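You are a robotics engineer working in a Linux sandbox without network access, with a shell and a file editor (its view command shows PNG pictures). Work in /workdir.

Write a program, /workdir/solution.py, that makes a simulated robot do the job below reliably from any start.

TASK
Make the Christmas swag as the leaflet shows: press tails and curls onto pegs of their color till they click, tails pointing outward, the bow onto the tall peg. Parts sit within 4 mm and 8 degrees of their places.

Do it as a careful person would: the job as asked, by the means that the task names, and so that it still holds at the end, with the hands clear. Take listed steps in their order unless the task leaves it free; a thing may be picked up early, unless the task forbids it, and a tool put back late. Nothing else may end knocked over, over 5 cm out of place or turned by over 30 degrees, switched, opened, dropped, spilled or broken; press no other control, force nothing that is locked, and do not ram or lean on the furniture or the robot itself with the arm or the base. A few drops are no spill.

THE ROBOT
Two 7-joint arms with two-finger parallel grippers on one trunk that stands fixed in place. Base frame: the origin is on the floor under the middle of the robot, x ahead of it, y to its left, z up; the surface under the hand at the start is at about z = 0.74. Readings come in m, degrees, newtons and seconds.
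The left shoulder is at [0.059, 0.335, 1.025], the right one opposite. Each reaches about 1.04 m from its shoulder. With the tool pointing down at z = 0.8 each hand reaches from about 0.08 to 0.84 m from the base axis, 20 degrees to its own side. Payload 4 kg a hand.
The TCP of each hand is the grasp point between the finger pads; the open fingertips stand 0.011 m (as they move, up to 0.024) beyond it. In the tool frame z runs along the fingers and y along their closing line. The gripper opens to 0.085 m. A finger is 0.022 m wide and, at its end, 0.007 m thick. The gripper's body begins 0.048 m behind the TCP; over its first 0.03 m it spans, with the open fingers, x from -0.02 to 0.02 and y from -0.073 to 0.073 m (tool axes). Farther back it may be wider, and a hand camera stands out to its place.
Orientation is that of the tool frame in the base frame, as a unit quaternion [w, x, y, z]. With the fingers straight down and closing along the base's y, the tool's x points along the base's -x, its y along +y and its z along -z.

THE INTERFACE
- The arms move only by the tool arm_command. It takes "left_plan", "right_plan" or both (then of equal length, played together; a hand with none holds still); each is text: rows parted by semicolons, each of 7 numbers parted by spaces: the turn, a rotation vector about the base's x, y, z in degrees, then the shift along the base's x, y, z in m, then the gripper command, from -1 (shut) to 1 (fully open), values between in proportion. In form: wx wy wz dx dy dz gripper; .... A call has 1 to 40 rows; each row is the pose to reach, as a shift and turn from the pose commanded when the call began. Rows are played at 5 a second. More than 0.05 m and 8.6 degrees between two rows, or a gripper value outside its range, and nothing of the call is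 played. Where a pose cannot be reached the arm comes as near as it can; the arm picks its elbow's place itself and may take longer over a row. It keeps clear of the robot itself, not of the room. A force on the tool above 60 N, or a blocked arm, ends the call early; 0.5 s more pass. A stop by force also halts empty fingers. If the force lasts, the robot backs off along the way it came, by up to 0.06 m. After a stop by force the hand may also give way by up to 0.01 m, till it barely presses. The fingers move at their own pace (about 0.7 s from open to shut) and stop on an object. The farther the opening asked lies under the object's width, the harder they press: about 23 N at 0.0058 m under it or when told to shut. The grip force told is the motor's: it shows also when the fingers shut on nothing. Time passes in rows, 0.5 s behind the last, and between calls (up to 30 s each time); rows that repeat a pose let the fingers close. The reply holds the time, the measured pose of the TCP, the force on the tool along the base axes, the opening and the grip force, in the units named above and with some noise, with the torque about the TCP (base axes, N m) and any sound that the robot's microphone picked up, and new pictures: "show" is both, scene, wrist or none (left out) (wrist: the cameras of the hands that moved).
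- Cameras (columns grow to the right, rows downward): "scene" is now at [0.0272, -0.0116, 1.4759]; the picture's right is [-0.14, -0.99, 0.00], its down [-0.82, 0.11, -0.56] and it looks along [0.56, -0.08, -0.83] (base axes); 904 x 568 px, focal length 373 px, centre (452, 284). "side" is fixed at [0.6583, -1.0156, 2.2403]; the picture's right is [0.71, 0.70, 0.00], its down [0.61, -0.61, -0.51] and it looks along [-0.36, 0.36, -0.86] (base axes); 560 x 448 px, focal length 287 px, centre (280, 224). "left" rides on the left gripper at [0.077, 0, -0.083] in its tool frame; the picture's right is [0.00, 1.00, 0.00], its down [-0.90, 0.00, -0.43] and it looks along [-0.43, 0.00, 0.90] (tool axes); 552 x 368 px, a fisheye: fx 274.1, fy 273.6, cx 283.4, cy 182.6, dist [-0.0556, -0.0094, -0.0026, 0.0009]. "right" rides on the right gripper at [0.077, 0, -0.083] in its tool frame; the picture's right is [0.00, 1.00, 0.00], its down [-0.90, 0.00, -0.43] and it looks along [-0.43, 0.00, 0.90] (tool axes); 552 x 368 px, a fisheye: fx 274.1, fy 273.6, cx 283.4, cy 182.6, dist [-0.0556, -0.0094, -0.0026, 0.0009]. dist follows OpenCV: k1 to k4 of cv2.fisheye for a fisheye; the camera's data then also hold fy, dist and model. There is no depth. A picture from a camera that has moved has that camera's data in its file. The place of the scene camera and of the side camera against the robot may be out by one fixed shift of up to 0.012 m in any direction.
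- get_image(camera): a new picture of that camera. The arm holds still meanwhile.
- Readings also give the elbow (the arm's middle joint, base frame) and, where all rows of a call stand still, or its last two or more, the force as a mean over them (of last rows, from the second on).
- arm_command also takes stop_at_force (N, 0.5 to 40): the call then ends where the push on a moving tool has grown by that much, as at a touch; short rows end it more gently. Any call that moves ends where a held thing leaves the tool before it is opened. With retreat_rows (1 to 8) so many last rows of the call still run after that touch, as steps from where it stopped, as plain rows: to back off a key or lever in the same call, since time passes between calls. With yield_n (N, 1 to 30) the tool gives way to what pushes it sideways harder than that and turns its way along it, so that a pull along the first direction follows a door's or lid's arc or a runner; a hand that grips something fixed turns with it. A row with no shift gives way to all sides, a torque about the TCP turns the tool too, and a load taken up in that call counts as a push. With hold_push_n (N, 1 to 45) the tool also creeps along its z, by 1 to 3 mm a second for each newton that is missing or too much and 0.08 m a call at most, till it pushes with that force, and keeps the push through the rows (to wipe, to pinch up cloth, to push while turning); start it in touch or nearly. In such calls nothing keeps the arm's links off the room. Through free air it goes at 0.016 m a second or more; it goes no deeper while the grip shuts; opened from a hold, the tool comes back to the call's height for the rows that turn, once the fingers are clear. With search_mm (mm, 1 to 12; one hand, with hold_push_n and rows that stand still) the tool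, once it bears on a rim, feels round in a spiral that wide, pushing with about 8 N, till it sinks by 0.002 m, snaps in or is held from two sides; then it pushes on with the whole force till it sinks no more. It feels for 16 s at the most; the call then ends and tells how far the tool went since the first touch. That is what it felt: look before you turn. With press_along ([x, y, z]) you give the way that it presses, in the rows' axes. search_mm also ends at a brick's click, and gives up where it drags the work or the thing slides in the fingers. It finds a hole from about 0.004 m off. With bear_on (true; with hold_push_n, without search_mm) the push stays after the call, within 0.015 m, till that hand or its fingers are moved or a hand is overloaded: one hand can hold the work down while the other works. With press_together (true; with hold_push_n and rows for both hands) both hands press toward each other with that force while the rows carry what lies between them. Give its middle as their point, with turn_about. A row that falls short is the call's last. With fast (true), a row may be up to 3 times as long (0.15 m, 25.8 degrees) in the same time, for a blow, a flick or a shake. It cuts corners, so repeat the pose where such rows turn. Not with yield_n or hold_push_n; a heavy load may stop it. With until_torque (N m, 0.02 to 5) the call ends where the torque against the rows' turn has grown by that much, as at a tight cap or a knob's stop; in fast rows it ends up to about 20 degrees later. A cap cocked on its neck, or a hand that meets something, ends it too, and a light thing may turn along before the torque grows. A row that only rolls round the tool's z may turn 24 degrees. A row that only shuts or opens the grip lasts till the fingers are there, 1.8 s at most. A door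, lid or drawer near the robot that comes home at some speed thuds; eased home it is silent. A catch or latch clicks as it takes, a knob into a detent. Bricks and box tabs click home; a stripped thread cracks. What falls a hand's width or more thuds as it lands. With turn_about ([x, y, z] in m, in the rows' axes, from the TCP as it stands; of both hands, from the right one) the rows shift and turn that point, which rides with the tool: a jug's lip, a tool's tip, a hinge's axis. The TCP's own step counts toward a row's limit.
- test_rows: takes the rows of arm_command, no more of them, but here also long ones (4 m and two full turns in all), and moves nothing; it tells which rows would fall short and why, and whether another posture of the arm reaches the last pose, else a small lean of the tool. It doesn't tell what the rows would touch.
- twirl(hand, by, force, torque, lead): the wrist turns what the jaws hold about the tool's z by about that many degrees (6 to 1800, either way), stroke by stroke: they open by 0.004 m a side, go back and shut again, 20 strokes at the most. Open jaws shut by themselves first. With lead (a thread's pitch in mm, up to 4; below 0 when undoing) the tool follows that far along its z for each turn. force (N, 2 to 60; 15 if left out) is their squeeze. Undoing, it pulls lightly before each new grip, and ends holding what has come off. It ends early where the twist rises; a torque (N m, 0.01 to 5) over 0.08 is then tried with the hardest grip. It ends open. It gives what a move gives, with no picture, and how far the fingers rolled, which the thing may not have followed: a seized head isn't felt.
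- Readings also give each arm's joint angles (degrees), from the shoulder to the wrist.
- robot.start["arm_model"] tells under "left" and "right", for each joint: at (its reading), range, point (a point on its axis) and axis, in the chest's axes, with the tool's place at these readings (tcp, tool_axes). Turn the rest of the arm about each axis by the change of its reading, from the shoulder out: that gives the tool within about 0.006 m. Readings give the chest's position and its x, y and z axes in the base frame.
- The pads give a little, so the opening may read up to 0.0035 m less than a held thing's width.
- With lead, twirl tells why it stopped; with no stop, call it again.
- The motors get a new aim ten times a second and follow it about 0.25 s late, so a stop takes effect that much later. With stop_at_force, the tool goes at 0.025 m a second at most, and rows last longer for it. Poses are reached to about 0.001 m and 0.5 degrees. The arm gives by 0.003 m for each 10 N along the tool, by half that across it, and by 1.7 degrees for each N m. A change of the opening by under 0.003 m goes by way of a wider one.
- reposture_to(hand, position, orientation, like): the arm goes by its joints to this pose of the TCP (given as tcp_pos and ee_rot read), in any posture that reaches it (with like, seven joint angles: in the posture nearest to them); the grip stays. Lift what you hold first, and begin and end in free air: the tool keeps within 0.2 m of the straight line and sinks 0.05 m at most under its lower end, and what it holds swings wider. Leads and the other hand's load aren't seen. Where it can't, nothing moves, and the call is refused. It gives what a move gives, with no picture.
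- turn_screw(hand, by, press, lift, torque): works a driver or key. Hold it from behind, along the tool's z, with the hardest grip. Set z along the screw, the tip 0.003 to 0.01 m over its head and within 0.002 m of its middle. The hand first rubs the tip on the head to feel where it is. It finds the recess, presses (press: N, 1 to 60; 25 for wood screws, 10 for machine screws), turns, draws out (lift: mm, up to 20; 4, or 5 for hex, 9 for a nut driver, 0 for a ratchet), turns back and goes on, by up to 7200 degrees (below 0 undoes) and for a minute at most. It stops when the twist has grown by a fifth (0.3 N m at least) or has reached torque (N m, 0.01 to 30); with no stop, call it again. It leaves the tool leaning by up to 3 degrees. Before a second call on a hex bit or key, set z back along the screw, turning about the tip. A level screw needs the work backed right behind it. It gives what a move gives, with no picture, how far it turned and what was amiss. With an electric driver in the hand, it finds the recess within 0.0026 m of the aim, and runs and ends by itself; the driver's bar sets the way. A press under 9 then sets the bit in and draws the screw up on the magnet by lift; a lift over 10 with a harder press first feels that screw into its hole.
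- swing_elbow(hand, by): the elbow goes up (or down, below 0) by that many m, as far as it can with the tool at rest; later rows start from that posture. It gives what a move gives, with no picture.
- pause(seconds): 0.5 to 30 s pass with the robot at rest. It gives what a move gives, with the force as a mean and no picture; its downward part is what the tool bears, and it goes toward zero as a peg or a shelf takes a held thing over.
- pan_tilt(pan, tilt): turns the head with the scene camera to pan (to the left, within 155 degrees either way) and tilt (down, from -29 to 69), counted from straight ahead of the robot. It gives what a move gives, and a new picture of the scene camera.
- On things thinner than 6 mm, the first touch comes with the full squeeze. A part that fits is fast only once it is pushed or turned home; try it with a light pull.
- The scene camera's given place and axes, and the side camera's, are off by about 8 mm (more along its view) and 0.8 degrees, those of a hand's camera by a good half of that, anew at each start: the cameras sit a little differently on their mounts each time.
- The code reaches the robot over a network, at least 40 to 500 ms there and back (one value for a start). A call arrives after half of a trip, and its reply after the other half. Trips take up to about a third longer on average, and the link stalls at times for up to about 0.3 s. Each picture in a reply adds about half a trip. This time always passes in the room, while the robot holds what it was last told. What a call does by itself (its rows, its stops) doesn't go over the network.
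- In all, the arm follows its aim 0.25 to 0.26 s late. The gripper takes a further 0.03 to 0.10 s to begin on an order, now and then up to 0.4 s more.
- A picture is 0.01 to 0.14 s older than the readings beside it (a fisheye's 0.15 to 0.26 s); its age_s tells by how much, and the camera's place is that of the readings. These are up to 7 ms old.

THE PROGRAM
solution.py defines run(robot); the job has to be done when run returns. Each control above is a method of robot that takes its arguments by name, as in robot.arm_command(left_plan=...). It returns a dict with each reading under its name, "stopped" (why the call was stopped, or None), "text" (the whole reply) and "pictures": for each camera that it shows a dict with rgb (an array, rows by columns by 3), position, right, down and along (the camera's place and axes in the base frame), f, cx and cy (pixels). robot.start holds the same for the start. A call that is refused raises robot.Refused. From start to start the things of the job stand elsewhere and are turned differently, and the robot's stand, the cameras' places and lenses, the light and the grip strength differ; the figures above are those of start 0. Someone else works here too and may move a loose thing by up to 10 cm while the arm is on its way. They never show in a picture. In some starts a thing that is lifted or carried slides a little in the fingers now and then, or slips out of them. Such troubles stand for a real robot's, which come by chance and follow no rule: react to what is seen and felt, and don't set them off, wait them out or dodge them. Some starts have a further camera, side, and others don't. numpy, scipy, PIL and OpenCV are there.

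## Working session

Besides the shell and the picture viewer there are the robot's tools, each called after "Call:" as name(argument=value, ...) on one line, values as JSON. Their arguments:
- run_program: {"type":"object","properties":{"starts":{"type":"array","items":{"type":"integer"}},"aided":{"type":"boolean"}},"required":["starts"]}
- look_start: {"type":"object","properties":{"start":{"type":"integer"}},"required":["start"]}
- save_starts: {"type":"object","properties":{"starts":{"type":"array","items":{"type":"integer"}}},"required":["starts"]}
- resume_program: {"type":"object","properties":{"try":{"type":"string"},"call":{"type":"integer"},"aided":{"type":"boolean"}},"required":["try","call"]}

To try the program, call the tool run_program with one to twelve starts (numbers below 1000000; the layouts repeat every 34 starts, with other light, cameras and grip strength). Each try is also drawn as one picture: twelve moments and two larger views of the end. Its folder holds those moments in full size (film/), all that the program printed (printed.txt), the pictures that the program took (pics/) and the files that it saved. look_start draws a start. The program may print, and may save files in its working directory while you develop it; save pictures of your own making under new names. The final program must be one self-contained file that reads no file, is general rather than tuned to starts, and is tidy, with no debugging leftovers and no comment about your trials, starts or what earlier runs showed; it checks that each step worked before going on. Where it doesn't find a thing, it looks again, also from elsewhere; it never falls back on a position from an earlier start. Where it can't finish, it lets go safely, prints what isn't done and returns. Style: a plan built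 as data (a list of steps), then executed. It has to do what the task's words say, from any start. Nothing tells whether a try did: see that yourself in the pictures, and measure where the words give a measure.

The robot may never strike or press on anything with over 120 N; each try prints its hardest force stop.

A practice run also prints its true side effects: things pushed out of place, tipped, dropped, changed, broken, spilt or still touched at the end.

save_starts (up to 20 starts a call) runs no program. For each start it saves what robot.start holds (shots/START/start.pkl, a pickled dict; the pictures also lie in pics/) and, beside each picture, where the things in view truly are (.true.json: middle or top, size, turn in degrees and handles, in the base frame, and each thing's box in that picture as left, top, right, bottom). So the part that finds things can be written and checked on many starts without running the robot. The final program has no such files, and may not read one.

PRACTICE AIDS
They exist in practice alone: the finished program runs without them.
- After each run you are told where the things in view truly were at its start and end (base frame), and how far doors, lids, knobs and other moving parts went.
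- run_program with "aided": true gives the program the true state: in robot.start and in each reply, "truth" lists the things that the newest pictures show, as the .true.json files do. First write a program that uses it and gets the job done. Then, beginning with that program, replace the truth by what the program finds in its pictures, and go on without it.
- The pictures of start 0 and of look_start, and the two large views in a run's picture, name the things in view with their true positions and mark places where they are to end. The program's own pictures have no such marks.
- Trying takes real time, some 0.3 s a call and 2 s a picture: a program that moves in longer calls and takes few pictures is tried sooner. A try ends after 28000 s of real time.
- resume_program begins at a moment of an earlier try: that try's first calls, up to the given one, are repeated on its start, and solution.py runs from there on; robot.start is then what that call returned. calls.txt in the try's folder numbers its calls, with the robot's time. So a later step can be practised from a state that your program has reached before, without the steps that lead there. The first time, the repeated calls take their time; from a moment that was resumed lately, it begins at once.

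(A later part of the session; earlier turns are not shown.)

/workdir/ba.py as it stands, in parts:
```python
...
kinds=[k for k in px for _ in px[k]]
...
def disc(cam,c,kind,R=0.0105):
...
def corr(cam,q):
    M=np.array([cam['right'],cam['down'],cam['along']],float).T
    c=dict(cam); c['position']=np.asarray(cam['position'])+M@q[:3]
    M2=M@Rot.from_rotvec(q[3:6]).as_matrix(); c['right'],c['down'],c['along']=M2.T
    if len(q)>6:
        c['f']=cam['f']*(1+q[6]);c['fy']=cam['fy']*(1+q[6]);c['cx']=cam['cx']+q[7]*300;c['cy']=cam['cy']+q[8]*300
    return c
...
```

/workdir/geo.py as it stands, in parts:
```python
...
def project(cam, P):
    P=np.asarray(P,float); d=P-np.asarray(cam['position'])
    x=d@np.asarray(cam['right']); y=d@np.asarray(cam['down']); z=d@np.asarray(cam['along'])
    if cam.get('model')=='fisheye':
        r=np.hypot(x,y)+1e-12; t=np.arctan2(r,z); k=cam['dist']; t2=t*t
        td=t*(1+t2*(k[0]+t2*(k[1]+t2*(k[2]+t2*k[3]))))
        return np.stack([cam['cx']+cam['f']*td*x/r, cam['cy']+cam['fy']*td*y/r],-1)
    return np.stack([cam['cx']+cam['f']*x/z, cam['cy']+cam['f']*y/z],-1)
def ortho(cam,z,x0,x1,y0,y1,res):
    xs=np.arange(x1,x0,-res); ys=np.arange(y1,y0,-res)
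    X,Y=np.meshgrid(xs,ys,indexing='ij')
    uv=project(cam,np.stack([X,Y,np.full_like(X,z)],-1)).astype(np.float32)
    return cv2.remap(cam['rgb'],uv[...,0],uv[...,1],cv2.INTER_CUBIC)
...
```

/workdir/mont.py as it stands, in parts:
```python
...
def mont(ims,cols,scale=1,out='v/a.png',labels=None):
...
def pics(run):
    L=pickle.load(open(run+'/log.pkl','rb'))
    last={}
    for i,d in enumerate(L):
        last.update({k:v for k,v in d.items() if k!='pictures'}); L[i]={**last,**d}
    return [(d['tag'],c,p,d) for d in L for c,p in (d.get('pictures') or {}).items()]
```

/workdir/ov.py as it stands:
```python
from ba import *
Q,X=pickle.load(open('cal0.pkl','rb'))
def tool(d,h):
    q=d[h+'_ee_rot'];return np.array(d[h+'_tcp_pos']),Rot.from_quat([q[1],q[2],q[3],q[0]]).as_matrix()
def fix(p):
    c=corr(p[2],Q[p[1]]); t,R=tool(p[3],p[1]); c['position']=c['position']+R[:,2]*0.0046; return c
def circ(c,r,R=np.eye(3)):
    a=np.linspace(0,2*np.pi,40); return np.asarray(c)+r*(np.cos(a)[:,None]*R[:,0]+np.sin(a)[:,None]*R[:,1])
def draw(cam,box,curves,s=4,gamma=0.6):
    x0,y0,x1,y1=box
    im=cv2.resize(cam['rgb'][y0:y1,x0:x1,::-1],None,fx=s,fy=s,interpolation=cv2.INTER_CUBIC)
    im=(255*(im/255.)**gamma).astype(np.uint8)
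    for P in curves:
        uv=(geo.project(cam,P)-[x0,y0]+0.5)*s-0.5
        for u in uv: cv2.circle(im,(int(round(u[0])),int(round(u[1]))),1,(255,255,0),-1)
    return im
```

```bash
cd /workdir; ls runs; cut -c1-200 runs/008_start1/printed.txt
```

```text
003_start1
004_start0
005_start0
006_start0
007_start0
008_start1
008_start13
008_start21
008_start5
left 345 [30.7, 22.3, 46.2, 121.3, -22.4, 45.1, -139.6] [0.2047, 0.2529, 1.4124]
left 360 [32.7, 23.2, 50.3, 121.3, -25.2, 46.2, -151.0] [0.2071, 0.2441, 1.4081]
left 372 [35.4, 24.4, 53.9, 121.4, -27.0, 46.9, -161.1] [0.2115, 0.2327, 1.4066]
dotted [0.278 0.39 ] 300 [40.6, 25.0, 42.6, 125.9, -2.8, 49.5, -130.5] [0.2012, 0.2163, 1.4021]
dotted [0.246 0.573] 300 [0.1, 34.4, 49.1, 113.1, -11.1, 55.4, -118.3] [0.3018, 0.338, 1.3712]
dotted [0.408 0.415] 300 [28.5, 37.0, 38.5, 102.8, -6.8, 59.5, -122.4] [0.2899, 0.2169, 1.3601]
jute [0.585 0.382] 180 [-15.6, 26.7, -12.4, 115.7, 16.6, 18.8, -14.6] [0.239, 0.3863, 1.404]
jute [0.53  0.462] 180 [-24.0, 22.5, -10.3, 122.6, 14.7, 15.7, -13.4] [0.204, 0.3996, 1.4135]
jute [0.735 0.395] 180 [-13.9, 42.0, -13.9, 85.5, 16.6, 34.1, -12.3] [0.3315, 0.403, 1.3381]
right 345 [38.7, 26.6, 59.5, 120.9, -30.5, 49.4, -130.0] [0.2139, -0.2164, 1.3977]
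right 360 [41.3, 28.1, 63.8, 121.9, -33.6, 49.9, -141.7] [0.2181, -0.2019, 1.3946]
right 372 [43.1, 30.0, 67.2, 121.2, -35.4, 52.2, -151.2] [0.2244, -0.1887, 1.3847]
striped [ 0.261 -0.444] 60 [-75.3, 24.9, -29.7, 123.1, -1.8, 49.8, 139.2] [0.1013, -0.4974, 1.4065]
striped [ 0.265 -0.602] 60 [-84.4, 33.5, -20.5, 104.2, -3.7, 58.1, 135.6] [0.0774, -0.5579, 1.3768]
striped [ 0.39  -0.466] 60 [-58.1, 36.7, -29.2, 100.9, 2.3, 59.4, 128.9] [0.1891, -0.543, 1.3665]
red [ 0.264 -0.156] 60 [-14.1, 34.0, -48.0, 116.7, 11.7, 53.1, 121.7] [0.2834, -0.3932, 1.378]
red [ 0.254 -0.257] 60 [-37.9, 26.9, -45.0, 126.6, 6.5, 48.5, 130.7] [0.2023, -0.4508, 1.4028]
red [ 0.419 -0.308] 60 [-36.8, 39.1, -36.3, 100.1, 7.1, 60.1, 124.3] [0.2657, -0.4947, 1.3535]
```

```bash
cd /workdir
cat > cal2.py <<'E'
from ov import *
import json
PEG={'g':[(-170,123.3),(-170,-123.3),(105,58.6),(105,-58.6)],'w':[(-220,0),(-47,94.4),(-47,-94.4),(220,0)],'t':[(-55,0),(20,0),(95,0),(162,0)],'r':[(-85,76),(-85,-76),(-15,61),(-15,-61),(55,56),(55,-56)]}
U=np.array([p for k in PEG for p in PEG[k]])/1000
def pegs(f):
    c,s=np.cos(f[2]),np.sin(f[2]); return np.c_[U@np.array([[c,s],[-s,c]])+f[:2],np.full(18,f[3])]
def calib(P,f0,verbose=True):
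    x=np.r_[np.zeros(6),f0]
    for it in range(4):
        obs=[]
        for j,p in enumerate(P):
            cc=corr(p[2],x[:6]);X=pegs(x[6:])
            for i in range(18):
                v=X[i]-cc['position'];v/=np.linalg.norm(v);uv=geo.project(cc,X[i])
                if -v[2]<0.62 or v@cc['along']<0.7 or not(15<uv[1]<350):continue
                c,r,q=disc(cc,X[i],kinds[i])
                if it<2:c,r,q=disc(cc,c,kinds[i])
                if q>0.7 and abs(r-0.0105)<0.001: obs.append((j,i,geo.project(cc,c)))
        def res(x):
            pr=[geo.project(corr(p[2],x[:6]),pegs(x[6:])) for p in P]
            return np.concatenate([pr[j][i]-uv for j,i,uv in obs])
        s=least_squares(res,x,loss='soft_l1',f_scale=0.5,x_scale=0.001);x=s.x
    e=s.fun.reshape(-1,2);J=np.array([o[0] for o in obs])
    if verbose: print(np.round(x[:6]*1000,1),np.round(x[6:],4),'rms %.2f'%np.sqrt(np.mean(s.fun**2)),[(int((J==j).sum()),*np.round(e[J==j].mean(0),2).tolist()) for j in range(len(P))])
    return x
if __name__=='__main__':
  out={}
  for s in (1,5,13,21):
    P=pics(f'runs/008_start{s}');fr=P[0][3]['truth'][0];y=np.radians(fr['yaw'])
    f0=[fr['centre'][0]+0.013*np.cos(y),fr['centre'][1]+0.013*np.sin(y),y,0.7485]
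    for h in ('left','right'):
        L=[p for p in P if p[1]==h and p[0].startswith('cal')]
        if len(L)>3: out[s,h]=calib(L,f0)
  pickle.dump(out,open('cal8.pkl','wb'))
E
python3 cal2.py
```

```text
[ -4.1  -2.4  -1.7  -1.1  17.6 -25.4] [ 0.4827  0.0394 -1.5205  0.749 ] rms 0.24 [(13, -0.16, -0.22), (13, -0.04, 0.25), (15, 0.14, 0.01), (8, -0.21, -0.03), (16, 0.14, -0.03)]
[ -0.9   0.7  -2.6 -14.7   7.1  -4.1] [ 0.4835  0.039  -1.5416  0.7472] rms 0.29 [(14, 0.17, -0.6), (14, -0.24, 0.3), (13, 0.06, -0.09), (10, 0.15, 0.03), (14, -0.11, 0.2)]
[-0.9  1.7 -6.8  1.3  8.9  8.2] [ 0.4104 -0.1037  1.8546  0.7481] rms 0.17 [(15, -0.15, -0.16), (15, 0.06, 0.01), (14, -0.01, 0.02), (9, -0.15, 0.12), (15, 0.18, 0.05)]
[ 4.8 -1.  -0.1 -1.9 -2.2 10.3] [ 0.4099 -0.1034  1.8499  0.7482] rms 0.18 [(13, 0.35, 0.01), (13, -0.19, -0.03), (15, -0.02, 0.08), (8, -0.11, 0.11), (14, -0.03, -0.13)]
[ 0.   4.7 -8.  -1.1  6.8  4. ] [ 0.413  -0.0348 -1.4737  0.7487] rms 0.16 [(15, -0.24, -0.16), (15, 0.12, 0.13), (11, 0.05, 0.03), (9, -0.0, 0.06), (15, 0.06, -0.04)]
[-0.5  1.5  3.3 -1.1  2.8  1.8] [ 0.4124 -0.0359 -1.4735  0.7471] rms 0.29 [(13, 0.26, -0.57), (13, -0.11, 0.32), (14, 0.04, 0.09), (11, -0.07, 0.11), (14, -0.1, -0.11)]
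[-0.9  1.9  1.8 -3.3  4.6 -5.1] [ 0.532   0.1355 -1.6082  0.7484] rms 0.17 [(13, 0.02, -0.09), (13, 0.13, 0.11), (15, 0.0, -0.11), (7, -0.15, -0.16), (16, -0.06, 0.17)]
[-3.8 -2.4 -5.3 -1.2 -5.4 10.2] [ 0.5328  0.1361 -1.6188  0.7471] rms 0.22 [(13, 0.07, -0.27), (13, -0.0, 0.37), (14, -0.14, -0.03), (13, 0.05, -0.05)]
```

```bash
cd /workdir; python3 -c "
from cal2 import *
for s in (1,5,13,21):
    P=pics(f'runs/008_start{s}')
    for i,p in enumerate(P):
        if p[0]=='cal2':
            a,b=P[i-1][2],p[2]; print(s,p[1],np.round(1000*(b['position']-a['position']),1),np.round(1000*(b['along']-a['along']),1),np.round(1000*(b['right']-a['right']),1),a['age_s'],b['age_s'])
P=pics('runs/008_start1');C=pickle.load(open('cal8.pkl','rb'))
I=[]
for p in P:
    if p[0]=='bow':
        c=corr(p[2],C[1,'right'][:6]); I.append(geo.ortho(c,0.79,0.62,0.82,-0.48,-0.28,0.0005)[...,::-1])
for s in (5,13):
    p=[p for p in pics(f'runs/008_start{s}') if p[0]=='bow'][0];I.append(p[2]['rgb'][30:230,183:383,::-1].repeat(2,0).repeat(2,1))
I.append(P[0][2]['rgb'][...,::-1][::2,::2][:,26:426])
mont(I,4)
"
```

```text
1 left [-0.1  0.1  0.1] [ 0.  -0.3 -0.1] [-0.3 -0.1 -0.5] 0.202 0.211
1 right [-0.1 -0.2  0.2] [-0.1 -0.1 -0.1] [ 0.6 -0.2  0.2] 0.224 0.239
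5 left [0.  0.2 0.2] [ 0.3 -0.2  0.1] [-0.7 -0.1 -0.6] 0.169 0.179
5 right [0.  0.2 0. ] [-0.2  0.  -0.1] [ 0.1 -0.1  0. ] 0.206 0.216
13 left [-0.1 -0.1 -0.1] [0.  0.1 0. ] [-0.8 -0.2 -0.3] 0.207 0.236
13 right [ 0.1 -0.2  0.1] [0.1 0.  0.1] [ 0.6 -0.2  0.4] 0.237 0.232
21 left [ 0.  -0.1 -0.1] [ 0.2 -0.2  0. ] [-0.2 -0.1 -0.4] 0.179 0.191
21 right [ 0.1 -0.2  0.1] [0.2 0.2 0. ] [ 0.7 -0.2  0.7] 0.181 0.19
```

View /workdir/v/a.png

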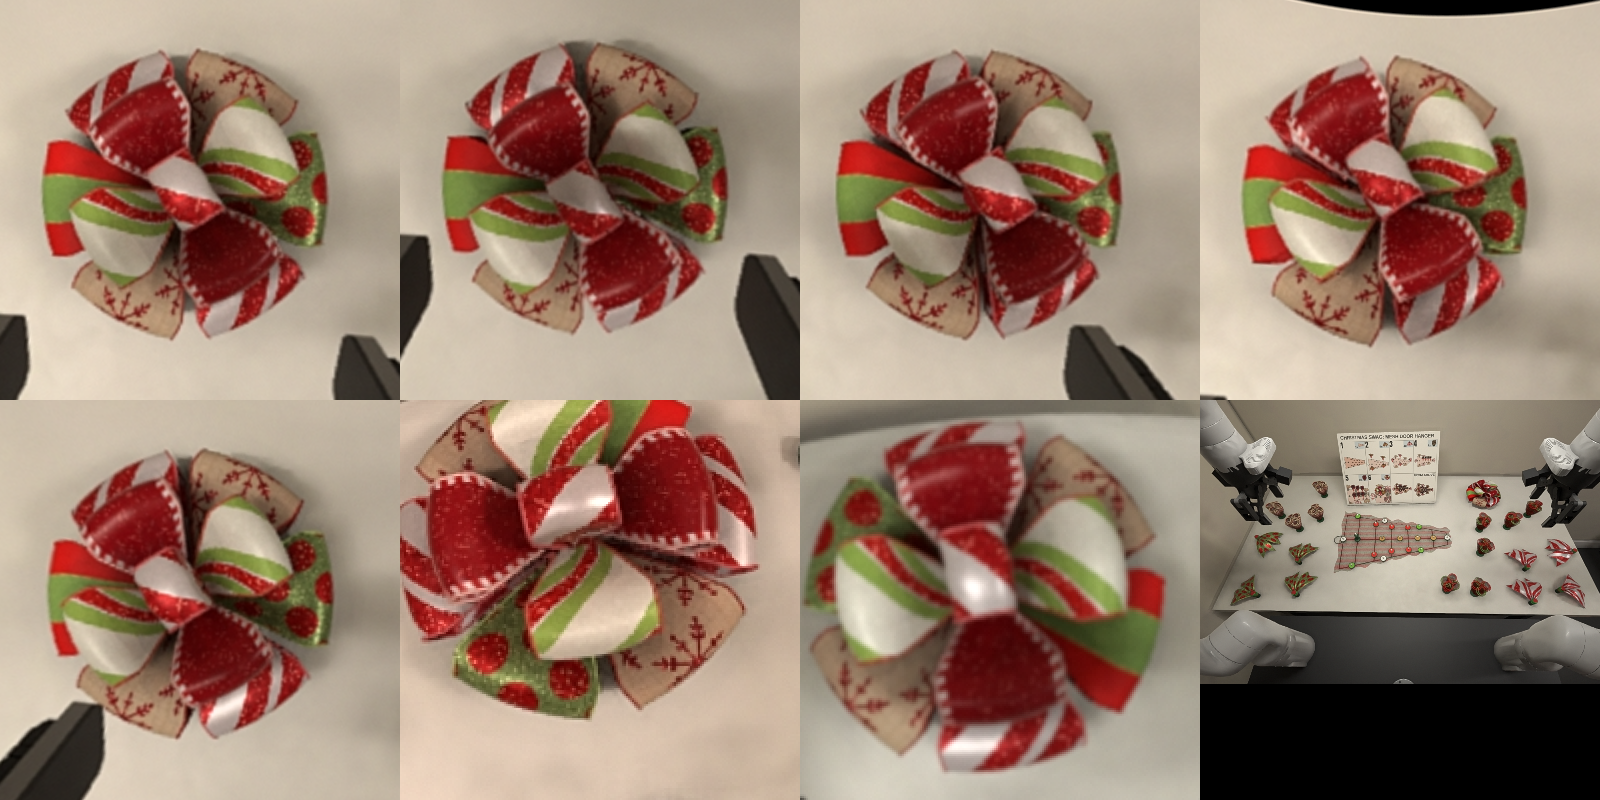

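```bash
cd /workdir && ls . ex runs && cat ex/base.py
```

```text
.:
ba.py
cal0.pkl
cal2.py
cal8.pkl
ex
geo.py
mont.py
ov.py
pics
runs
shots
solution.py
start0
v

ex:
base.py
e1.py
e2.py
e3.py
e4.py
e5.py

runs:
003_start1
004_start0
005_start0
006_start0
007_start0
008_start1
008_start13
008_start21
008_start5
import numpy as np, cv2, pickle
from scipy.spatial.transform import Rotation as Rot

DOWN = np.array([[-1.,0,0],[0,1,0],[0,0,-1]])
CAM_P = np.array([0.077,0,-0.083])
def rz(d): return Rot.from_euler('z',d,degrees=True).as_matrix()
def ry(d): return Rot.from_euler('y',d,degrees=True).as_matrix()
def rx(d): return Rot.from_euler('x',d,degrees=True).as_matrix()
class B:
    def __init__(s,robot):
        s.r=robot; s.last=dict(robot.start); s.g={h:float(np.clip(robot.start[h+'_grip_width']/0.0425-1,-1,1)) for h in('left','right')}; s.log=[]
    def pose(s,h):
        q=s.last[h+'_ee_rot']
        return np.array(s.last[h+'_tcp_pos'],float), Rot.from_quat([q[1],q[2],q[3],q[0]]).as_matrix()
    def upd(s,r,tag=''):
        s.last.update(r)
        d=dict(r); d['tag']=tag; s.log.append(d)
        return r
    def rows(s,h,p,R,g,step=0.04):
        p0,R0=s.pose(h)
        w=Rot.from_matrix(R@R0.T).as_rotvec(degrees=True); d=np.array(p)-p0
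        n=int(max(1,np.ceil(np.linalg.norm(d)/step),np.ceil(np.linalg.norm(w)/8)))
        return [list(w*i/n)+list(d*i/n)+[g] for i in range(1,n+1)]
    def go(s,h,p=None,R=None,g=None,step=0.04,hold=0,tag='',**kw):
        p0,R0=s.pose(h)
        if p is None:p=p0
        if R is None:R=R0
        if g is not None:s.g[h]=g
        rows=s.rows(h,p,R,s.g[h],step); rows+=[rows[-1]]*hold
        return s.raw(h,rows,tag=tag,**kw)
    def raw(s,h,rows,tag='',**kw):
        t=';'.join(' '.join('%.5f'%v for v in r) for r in rows)
        r=s.upd(s.r.arm_command(**{h+'_plan':t},**kw),tag)
        s.say(h,r,tag)
        return r
    def say(s,h,r,tag):
        extra=[l for l in r['text'].split('\n') if not l.startswith(('left_','right_','chest','head','clock'))]
        print(tag,h,'E',r[h+'_elbow'],'t',r['clock'],r[h+'_tcp_pos'],r[h+'_ee_rot'],'F',r[h+'_contact_force'],'T',r[h+'_ft_torque'],'w',r[h+'_grip_width'],r[h+'_gripper_force'],'J',r[h+'_joint angles'],r['stopped'],extra)
    def pic(s,c,tag=''):
        return s.upd(s.r.get_image(camera=c),tag)['pictures'][c]
    def look(s,h,target,dist,yaw,pitch,tag=''):
        R=rz(yaw)@ry(-pitch)@DOWN
        al=R@np.array([-0.431,0,0.902])
        p=np.array(target)-al*dist-R@CAM_P
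        s.go(h,p,R,tag=tag)
        return s.pic(h,tag)
    def turn(s,h,p,y0,y1,tag=''):
        p0,R0=s.pose(h)
        n=int(np.ceil(abs(y1-y0)/120)) or 1
        for i in range(1,n+1):
            s.go(h,p0+(np.array(p)-p0)*i/n,rz(y0+(y1-y0)*i/n)@DOWN,hold=2,tag=tag)
    def save(s,n='log.pkl'):
        pickle.dump(s.log,open(n,'wb'))
FO=np.array([0.5185,-0.0889]); FY=-88.69
def peg(u,v): return FO+rz(FY)[:2,:2]@np.array([u,v])/1000
def d2(a): return np.array([np.cos(np.radians(a)),np.sin(np.radians(a))])
def brief(s,h,r,tag):
    extra=[l for l in r['text'].split('\n') if not l.startswith(('left','right','chest','head','clock','truth'))]
    print(tag,h[0],r['clock'],r[h+'_tcp_pos'],'F',r[h+'_contact_force'],'T',r[h+'_ft_torque'],'w',r[h+'_grip_width'],r[h+'_gripper_force'],r['stopped'] or '',extra or '')
B.say=brief
def fine(b,h,p,R,tag=''):
    b.go(h,p,R,hold=2,tag=tag); b.go(h,p,R,hold=2,tag=tag)
def step(b,h,dz,n,tag='step'):
    for i in range(n):
        r=b.raw(h,[[0,0,0,0,0,dz,b.g[h]]]*3,tag)
        if r[h+'_contact_force'][2]>30: break
def tr(b,i):
    t=b.last['truth'][i]; return np.array(t['centre']),t['yaw'],t['tilt']
def near(b,name,xy):
    L=[t for t in b.last['truth'] if name in t['name']]
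    t=min(L,key=lambda t:np.linalg.norm(np.array(t['centre'][:2])-xy[:2])); return np.array(t['centre']),t['yaw'],t['tilt']
SH={'left':np.array([0.059,0.335,1.025]),'right':np.array([0.059,-0.335,1.025])}; SIDE={'left':1,'right':-1}
def az(h,p): return np.degrees(np.arctan2(p[1]-SH[h][1],p[0]-SH[h][0]))
def RR(y,l): return rz(y)@ry(l)@DOWN
ST={'left':[0.,0.],'right':[0.,0.]}
def mv(b,h,p,yaw,lean,g=None,tag='',hold=2,**kw):
    p0,_=b.pose(h); y0,l0=ST[h]; p=np.array(p,float)
    if g is not None: b.g[h]=g
    n=int(max(1,np.ceil(np.linalg.norm(p-p0)/0.045),np.ceil(np.hypot(yaw-y0,lean-l0)/8)))
    way=[(p0+(p-p0)*i/n,RR(y0+(yaw-y0)*i/n,l0+(lean-l0)*i/n)) for i in range(1,n+1)]
    pc,Rc=b.pose(h)
    for k in range(0,n,20):
        rows=[list(Rot.from_matrix(R@Rc.T).as_rotvec(degrees=True))+list(q-pc)+[b.g[h]] for q,R in way[k:k+20]]
        last=k+20>=n
        r=b.raw(h,rows+[rows[-1]]*(hold if last else 0),tag,**(kw if last else {}))
        pc,Rc=way[k:k+20][-1]
        if 'reach' in r['text']: print('SHORT',tag,[l for l in r['text'].split('\n') if 'reach' in l])
    ST[h]=[yaw,lean]
    return r
def over(b,h,xy,z,rel,lean,tag,**kw):
    yaw=az(h,xy)+SIDE[h]*rel
    return mv(b,h,np.r_[xy,z]-RR(yaw,lean)@CAM_P,yaw,lean,tag=tag,show='wrist',**kw)
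```

```bash
cd /workdir && cat geo.py mont.py ba.py ov.py cal2.py && cat ex/e5.py
```

```text
import numpy as np, cv2
def project(cam, P):
    P=np.asarray(P,float); d=P-np.asarray(cam['position'])
    x=d@np.asarray(cam['right']); y=d@np.asarray(cam['down']); z=d@np.asarray(cam['along'])
    if cam.get('model')=='fisheye':
        r=np.hypot(x,y)+1e-12; t=np.arctan2(r,z); k=cam['dist']; t2=t*t
        td=t*(1+t2*(k[0]+t2*(k[1]+t2*(k[2]+t2*k[3]))))
        return np.stack([cam['cx']+cam['f']*td*x/r, cam['cy']+cam['fy']*td*y/r],-1)
    return np.stack([cam['cx']+cam['f']*x/z, cam['cy']+cam['f']*y/z],-1)
def ortho(cam,z,x0,x1,y0,y1,res):
    xs=np.arange(x1,x0,-res); ys=np.arange(y1,y0,-res)
    X,Y=np.meshgrid(xs,ys,indexing='ij')
    uv=project(cam,np.stack([X,Y,np.full_like(X,z)],-1)).astype(np.float32)
    return cv2.remap(cam['rgb'],uv[...,0],uv[...,1],cv2.INTER_CUBIC)
def rays(cam, uv):
    uv=np.asarray(uv,float)
    x=(uv[...,0]-cam['cx'])/cam['f']; y=(uv[...,1]-cam['cy'])/cam.get('fy',cam['f'])
    if cam.get('model')=='fisheye':
        td=np.hypot(x,y)+1e-12; t=td.copy(); k=cam['dist']
        for _ in range(12):
            t2=t*t; t=td/(1+t2*(k[0]+t2*(k[1]+t2*(k[2]+t2*k[3]))))
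        s=np.sin(t)/td; x,y,z=x*s,y*s,np.cos(t)
    else: z=np.ones_like(x)
    d=x[...,None]*np.asarray(cam['right'])+y[...,None]*np.asarray(cam['down'])+z[...,None]*np.asarray(cam['along'])
    return d/np.linalg.norm(d,axis=-1,keepdims=True)
def onplane(cam,uv,z):
    d=rays(cam,uv); p=np.asarray(cam['position'])
    return p+d*((z-p[2])/d[...,2])[...,None]
def tri(cams,uvs):
    A=np.zeros((3,3));b=np.zeros(3)
    for c,uv in zip(cams,uvs):
        d=rays(c,uv); M=np.eye(3)-np.outer(d,d); A+=M; b+=M@np.asarray(c['position'])
    return np.linalg.solve(A,b)
import sys,cv2,numpy as np,pickle
def mont(ims,cols,scale=1,out='v/a.png',labels=None):
    h=max(i.shape[0] for i in ims); w=max(i.shape[1] for i in ims)
    T=[]
    for k,i in enumerate(ims):
        t=np.zeros((h,w,3),np.uint8); t[:i.shape[0],:i.shape[1]]=i
        t=cv2.resize(t,None,fx=scale,fy=scale,interpolation=cv2.INTER_CUBIC if scale>=1 else cv2.INTER_AREA)
        if labels: cv2.putText(t,str(labels[k]),(3,14),0,0.5,(0,255,255),1)
        T.append(t)
    while len(T)%cols: T.append(T[0]*0)
    cv2.imwrite(out,np.vstack([np.hstack(T[i:i+cols]) for i in range(0,len(T),cols)]))
def pics(run):
    L=pickle.load(open(run+'/log.pkl','rb'))
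    last={}
    for i,d in enumerate(L):
        last.update({k:v for k,v in d.items() if k!='pictures'}); L[i]={**last,**d}
    return [(d['tag'],c,p,d) for d in L for c,p in (d.get('pictures') or {}).items()]
from mont import *
import geo
from scipy.optimize import least_squares
from scipy.spatial.transform import Rotation as Rot
from scipy.ndimage import gaussian_filter1d
px={'g':[(237,92),(252,579),(784,203),(791,433)],'w':[(146,341),(481,142),(493,515),(1013,310)],'t':[(472,329),(620,324),(768,319),(901,314)],'r':[(408,182),(417,482),(547,206),(555,447),(686,212),(693,431)]}
kinds=[k for k in px for _ in px[k]]
X0=np.array([(0.68-r*0.0005,0.2-c*0.0005,0.747) for k in px for c,r in px[k]])
CH={'g':[0,1,0],'w':[.3,.4,.3],'t':[.7,.3,0],'r':[1,0,0]}
def sample(cam,P,img):
    uv=geo.project(cam,P).astype(np.float32)
    return cv2.remap(img,uv[...,0],uv[...,1],cv2.INTER_CUBIC)
def disc(cam,c,kind,R=0.0105):
    img=cam['rgb'].astype(np.float32)@np.float32(CH[kind])
    a=np.arange(48)*2*np.pi/48; D=np.c_[np.cos(a),np.sin(a),0*a]
    c=np.array(c,float)
    for span in (0.006,0.003,0.002):
        r=R+np.linspace(-span,span,41)
        s=sample(cam,c+D[:,None]*r[None,:,None],img)
        g=-gaussian_filter1d(s,0.0004/(r[1]-r[0]),axis=1,order=1)/(r[1]-r[0])
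        i=g.argmax(1); e=r[i]; w=np.clip(g.max(1),0,None); w=np.minimum(w/np.median(w+1e-9),1)
        A=np.c_[D[:,:2],np.ones(48)]; ww=w.copy()
        for _ in range(8):
            p=np.linalg.lstsq(A*ww[:,None],e*ww,rcond=None)[0]; res=e-A@p
            ww=w/(1+(res/0.0004)**2)**.5*(abs(res)<max(0.0006,3*np.median(abs(res))))
        c[:2]+=p[:2]
    return c,p[2],np.mean(abs(res)<0.0004)
def corr(cam,q):
    M=np.array([cam['right'],cam['down'],cam['along']],float).T
    c=dict(cam); c['position']=np.asarray(cam['position'])+M@q[:3]
    M2=M@Rot.from_rotvec(q[3:6]).as_matrix(); c['right'],c['down'],c['along']=M2.T
    if len(q)>6:
        c['f']=cam['f']*(1+q[6]);c['fy']=cam['fy']*(1+q[6]);c['cx']=cam['cx']+q[7]*300;c['cy']=cam['cy']+q[8]*300
    return c
if __name__=='__main__':
  P=[p for p in pics('runs/005_start0') if p[0]=='cal']
  for nq in (6,9):
    Q={'left':np.zeros(nq),'right':np.zeros(nq)}; X=X0.copy()
    for it in range(4):
        obs=[]
        for j,(t,h,cam,d) in enumerate(P):
            cc=corr(cam,Q[h])
            for i in range(18):
                v=X[i]-cc['position'];v/=np.linalg.norm(v)
                uv=geo.project(cc,X[i])
                if -v[2]<0.62 or v@cc['along']<0.7 or not(15<uv[1]<350):continue
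                c,r,q=disc(cc,X[i],kinds[i])
                if q>0.7 and abs(r-0.0105)<0.001: obs.append((j,i,geo.project(cc,c),r))
        def res(p):
            Qs={'left':p[:nq],'right':p[nq:2*nq]};Xs=np.c_[p[2*nq:-1].reshape(-1,2),np.full(18,p[-1])]
            cs=[corr(cam,Qs[h]) for t,h,cam,d in P]
            pr=[geo.project(c,Xs) for c in cs]
            return np.concatenate([pr[j][i]-uv for j,i,uv,r in obs])
        s=least_squares(res,np.r_[Q['left'],Q['right'],X[:,:2].ravel(),X[0,2]],loss='soft_l1',f_scale=0.5,x_scale=0.001)
        p=s.x;Q={'left':p[:nq],'right':p[nq:2*nq]};X=np.c_[p[2*nq:-1].reshape(-1,2),np.full(18,p[-1])]
        print(len(obs),np.sqrt(np.mean(s.fun**2)),np.median([o[3] for o in obs]),p[-1])
    print({h:np.round(Q[h]*1000,2) for h in Q})
    e=s.fun.reshape(-1,2);J=np.array([o[0] for o in obs])
    print([ (int((J==j).sum()),np.round(e[J==j].mean(0),2).tolist()) for j in range(len(P))])
    ax=X[7,:2]-X[4,:2];ax/=np.linalg.norm(ax);o=(X[7,:2]+X[4,:2])/2
    print(np.degrees(np.arctan2(ax[1],ax[0])),o)
    print(np.round(1000*(X[:,:2]-o)@np.array([ax,[-ax[1],ax[0]]]).T,1).tolist())
    if nq==6: pickle.dump((Q,X),open('cal0.pkl','wb'))
from ba import *
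Q,X=pickle.load(open('cal0.pkl','rb'))
def tool(d,h):
    q=d[h+'_ee_rot'];return np.array(d[h+'_tcp_pos']),Rot.from_quat([q[1],q[2],q[3],q[0]]).as_matrix()
def fix(p):
    c=corr(p[2],Q[p[1]]); t,R=tool(p[3],p[1]); c['position']=c['position']+R[:,2]*0.0046; return c
def circ(c,r,R=np.eye(3)):
    a=np.linspace(0,2*np.pi,40); return np.asarray(c)+r*(np.cos(a)[:,None]*R[:,0]+np.sin(a)[:,None]*R[:,1])
def draw(cam,box,curves,s=4,gamma=0.6):
    x0,y0,x1,y1=box
    im=cv2.resize(cam['rgb'][y0:y1,x0:x1,::-1],None,fx=s,fy=s,interpolation=cv2.INTER_CUBIC)
    im=(255*(im/255.)**gamma).astype(np.uint8)
    for P in curves:
        uv=(geo.project(cam,P)-[x0,y0]+0.5)*s-0.5
        for u in uv: cv2.circle(im,(int(round(u[0])),int(round(u[1]))),1,(255,255,0),-1)
    return im
from ov import *
import json
PEG={'g':[(-170,123.3),(-170,-123.3),(105,58.6),(105,-58.6)],'w':[(-220,0),(-47,94.4),(-47,-94.4),(220,0)],'t':[(-55,0),(20,0),(95,0),(162,0)],'r':[(-85,76),(-85,-76),(-15,61),(-15,-61),(55,56),(55,-56)]}
U=np.array([p for k in PEG for p in PEG[k]])/1000
def pegs(f):
    c,s=np.cos(f[2]),np.sin(f[2]); return np.c_[U@np.array([[c,s],[-s,c]])+f[:2],np.full(18,f[3])]
def calib(P,f0,verbose=True):
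    x=np.r_[np.zeros(6),f0]
    for it in range(4):
        obs=[]
        for j,p in enumerate(P):
            cc=corr(p[2],x[:6]);X=pegs(x[6:])
            for i in range(18):
                v=X[i]-cc['position'];v/=np.linalg.norm(v);uv=geo.project(cc,X[i])
                if -v[2]<0.62 or v@cc['along']<0.7 or not(15<uv[1]<350):continue
                c,r,q=disc(cc,X[i],kinds[i])
                if it<2:c,r,q=disc(cc,c,kinds[i])
                if q>0.7 and abs(r-0.0105)<0.001: obs.append((j,i,geo.project(cc,c)))
        def res(x):
            pr=[geo.project(corr(p[2],x[:6]),pegs(x[6:])) for p in P]
            return np.concatenate([pr[j][i]-uv for j,i,uv in obs])
        s=least_squares(res,x,loss='soft_l1',f_scale=0.5,x_scale=0.001);x=s.x
    e=s.fun.reshape(-1,2);J=np.array([o[0] for o in obs])
    if verbose: print(np.round(x[:6]*1000,1),np.round(x[6:],4),'rms %.2f'%np.sqrt(np.mean(s.fun**2)),[(int((J==j).sum()),*np.round(e[J==j].mean(0),2).tolist()) for j in range(len(P))])
    return x
if __name__=='__main__':
  out={}
  for s in (1,5,13,21):
    P=pics(f'runs/008_start{s}');fr=P[0][3]['truth'][0];y=np.radians(fr['yaw'])
    f0=[fr['centre'][0]+0.013*np.cos(y),fr['centre'][1]+0.013*np.sin(y),y,0.7485]
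    for h in ('left','right'):
        L=[p for p in P if p[1]==h and p[0].startswith('cal')]
        if len(L)>3: out[s,h]=calib(L,f0)
  pickle.dump(out,open('cal8.pkl','wb'))
BOWS={0.482:(0.715,-0.375),0.414:(0.72,-0.48),0.412:(0.755,-0.39),0.533:(0.84,-0.405)}
def run(robot):
    b=B(robot); B.say=lambda *a:None
    T=robot.start['truth']; fr=T[0]; fc=np.array(fr['centre'][:2])
    try:
        for h in SH: mv(b,h,[0.36,SIDE[h]*0.34,1.08],SIDE[h]*90,0)
        b.pic('scene','park')
        for h in SH:
            for rel,lean,z,back in ((60,0,0.93,0.07),(150,25,0.97,0),(240,-20,0.90,0.13),(320,10,1.0,0.03)):
                yaw=az(h,fc)+SIDE[h]*rel
                mv(b,h,np.r_[fc-back*d2(yaw),z]-RR(yaw,lean)@CAM_P,yaw,lean,tag='cal',show='wrist')
                if rel==60: b.upd(robot.pause(seconds=1),'p'); b.pic(h,'cal2')
            mv(b,h,[0.4,SIDE[h]*0.34,0.92],ST[h][0],0)
            for rel in (345,360,372):
                r=mv(b,h,[0.4,SIDE[h]*0.36,0.88],az(h,[0.4,SIDE[h]*0.36])+SIDE[h]*rel,0); print(h,rel,r[h+'_joint angles'],r[h+'_elbow'])
            names=('dotted','jute') if h=='left' else ('striped','red')
            for n in names:
                L=[t for t in T if n in t['name']]
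                for k,t in enumerate(L[:3]):
                    xy=np.array(t['centre'][:2]); d=np.linalg.norm(xy-SH[h][:2])
                    rel=180 if d>0.42 else 300 if h=='left' else 60
                    r=over(b,h,xy,0.97,rel,20,n)
                    print(n,xy,rel,r[h+'_joint angles'],r[h+'_elbow'])
            if h=='right':
                xy=np.array(BOWS[fr['centre'][0]])
                over(b,h,xy,1.0,180,20,'bow')
                if fr['centre'][0]==0.482:
                    for d in ((0.04,0),(0,0.04),(-0.04,0),(0,-0.04)): over(b,h,xy+d,1.0,180,20,'bow')
            mv(b,h,[0.36,SIDE[h]*0.34,1.08],SIDE[h]*90,0)
    finally:
        b.save()
```

View /workdir/start0/pics/000_scene.png

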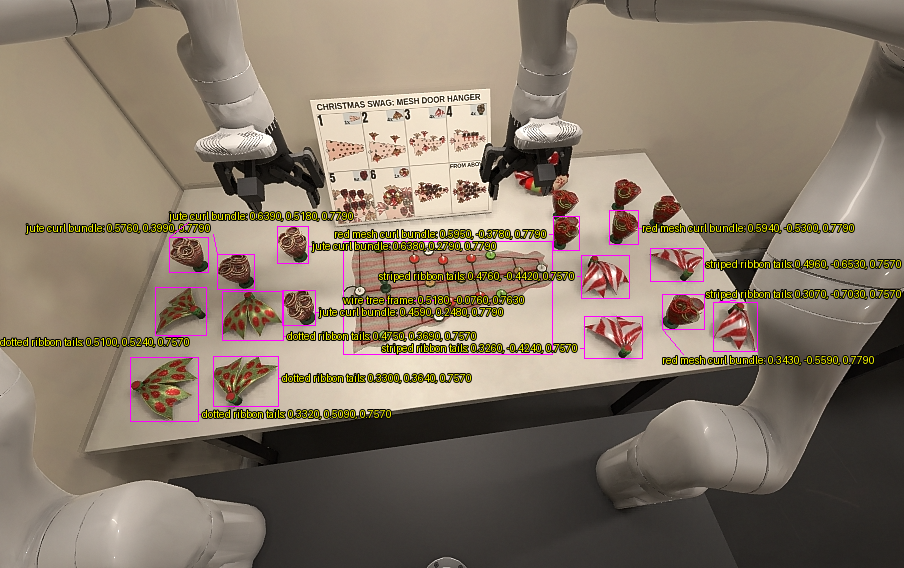

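```bash
cd /workdir && python -c "
from mont import *
P=pics('runs/005_start0')
print([(i,p[0],p[1]) for i,p in enumerate(P)])
P=pics('runs/008_start1')
print([(i,p[0],p[1]) for i,p in enumerate(P)])
L=[p for p in P if p[0] in('bow','dotted','jute','striped','red','park')]
mont([cv2.resize(p[2]['rgb'][...,::-1],(552,368)) for p in L[:18:2]],3,1)
"; ls v; ls runs/008_start1; cat ex/e4.py
```

```text
[(0, 'leaf', 'right'), (1, 'leaf', 'right'), (2, 'leaf', 'right'), (3, 'leaf', 'right'), (4, 'leaf', 'right'), (5, 'cal', 'right'), (6, 'cal', 'right'), (7, 'cal', 'right'), (8, 'cal', 'right'), (9, 'cal', 'right'), (10, 'cal', 'right'), (11, 'cal', 'right'), (12, 'cal', 'right'), (13, 'cal', 'left'), (14, 'cal', 'left'), (15, 'cal', 'left'), (16, 'cal', 'left'), (17, 'cal', 'left'), (18, 'cal', 'left'), (19, 'cal', 'left'), (20, 'cal', 'left'), (21, 'parts', 'left'), (22, 'parts', 'left'), (23, 'parts', 'left'), (24, 'parts', 'left'), (25, 'parts', 'left'), (26, '', 'scene')]
[(0, 'park', 'scene'), (1, 'cal', 'left'), (2, 'cal2', 'left'), (3, 'cal', 'left'), (4, 'cal', 'left'), (5, 'cal', 'left'), (6, 'dotted', 'left'), (7, 'dotted', 'left'), (8, 'dotted', 'left'), (9, 'jute', 'left'), (10, 'jute', 'left'), (11, 'jute', 'left'), (12, 'cal', 'right'), (13, 'cal2', 'right'), (14, 'cal', 'right'), (15, 'cal', 'right'), (16, 'cal', 'right'), (17, 'striped', 'right'), (18, 'striped', 'right'), (19, 'striped', 'right'), (20, 'red', 'right'), (21, 'red', 'right'), (22, 'red', 'right'), (23, 'bow', 'right'), (24, 'bow', 'right'), (25, 'bow', 'right'), (26, 'bow', 'right'), (27, 'bow', 'right')]
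a.png
b.png
c.png
leaf.png
calls.txt
film
film.png
log.pkl
pics
printed.txt
solution.py
def run(robot):
    b=B(robot); h='right'; B.say=lambda *a:None
    try:
        c=np.array([0.326,-0.424,0]); yaw=-4
        b.go(h,[0.29,-0.42,0.86],DOWN,g=-0.1,hold=2)
        for off,tilt in ((0.009,0),(0.006,0),(0.003,0),(0.004,20),(0.001,20)):
            s=np.r_[c[:2]-(0.0425+off)*d2(yaw),0.759]
            R=rz(yaw)@ry(-tilt)@DOWN
            p=s-R[:,2]*0.014
            b.go(h,p+[0,0,0.035],R,hold=1); fine(b,h,p,R)
            b.go(h,g=-1,hold=5,show='wrist',tag='t%g_%d'%(off,tilt))
            c2,y2,t2=near(b,'striped',c)
            print(off,tilt,'before',c,yaw,'after',c2,y2,t2,b.last[h+'_grip_width'],b.last[h+'_contact_force'],b.last[h+'_tcp_pos'],p.round(4))
            b.go(h,g=-0.1,hold=4); b.go(h,p+[0,0,0.035],hold=1,show='wrist',tag='x')
            c,yaw,t=near(b,'striped',c)
        b.go(h,[0.4,-0.4,0.92],DOWN,g=1)
        c=np.array([0.595,-0.378,0]); yaw=-108
        b.turn(h,[*c[:2],0.88],0,-108)
        for z,dy in ((0.825,0),(0.81,0),(0.795,0),(0.78,0),(0.795,25),(0.795,45)):
            R=rz(yaw+dy)@DOWN; p=np.r_[c[:2],z]
            b.go(h,[*c[:2],0.86],R); fine(b,h,p,R)
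            b.go(h,g=-1,hold=5,show='wrist',tag='c%g_%d'%(z,dy))
            c2,y2,t2=near(b,'red',c)
            print(z,dy,'before',c,yaw,'after',c2,y2,t2,b.last[h+'_grip_width'],b.last[h+'_contact_force'])
            b.go(h,g=1,hold=4); b.go(h,[*c[:2],0.86],hold=1,show='wrist',tag='x')
            c,yaw,t=near(b,'red',c)
        b.go(h,[0.6,-0.35,0.97])
        bow=[0.81,-0.35,0.78]
        b.go(h,[0.65,-0.35,0.97],DOWN)
        for y,pit,d in ((0,10,0.2),(0,40,0.22),(-45,35,0.22),(25,35,0.22)):
            b.look(h,bow,d,y,pit,'bow')
    finally:
        b.save()
```

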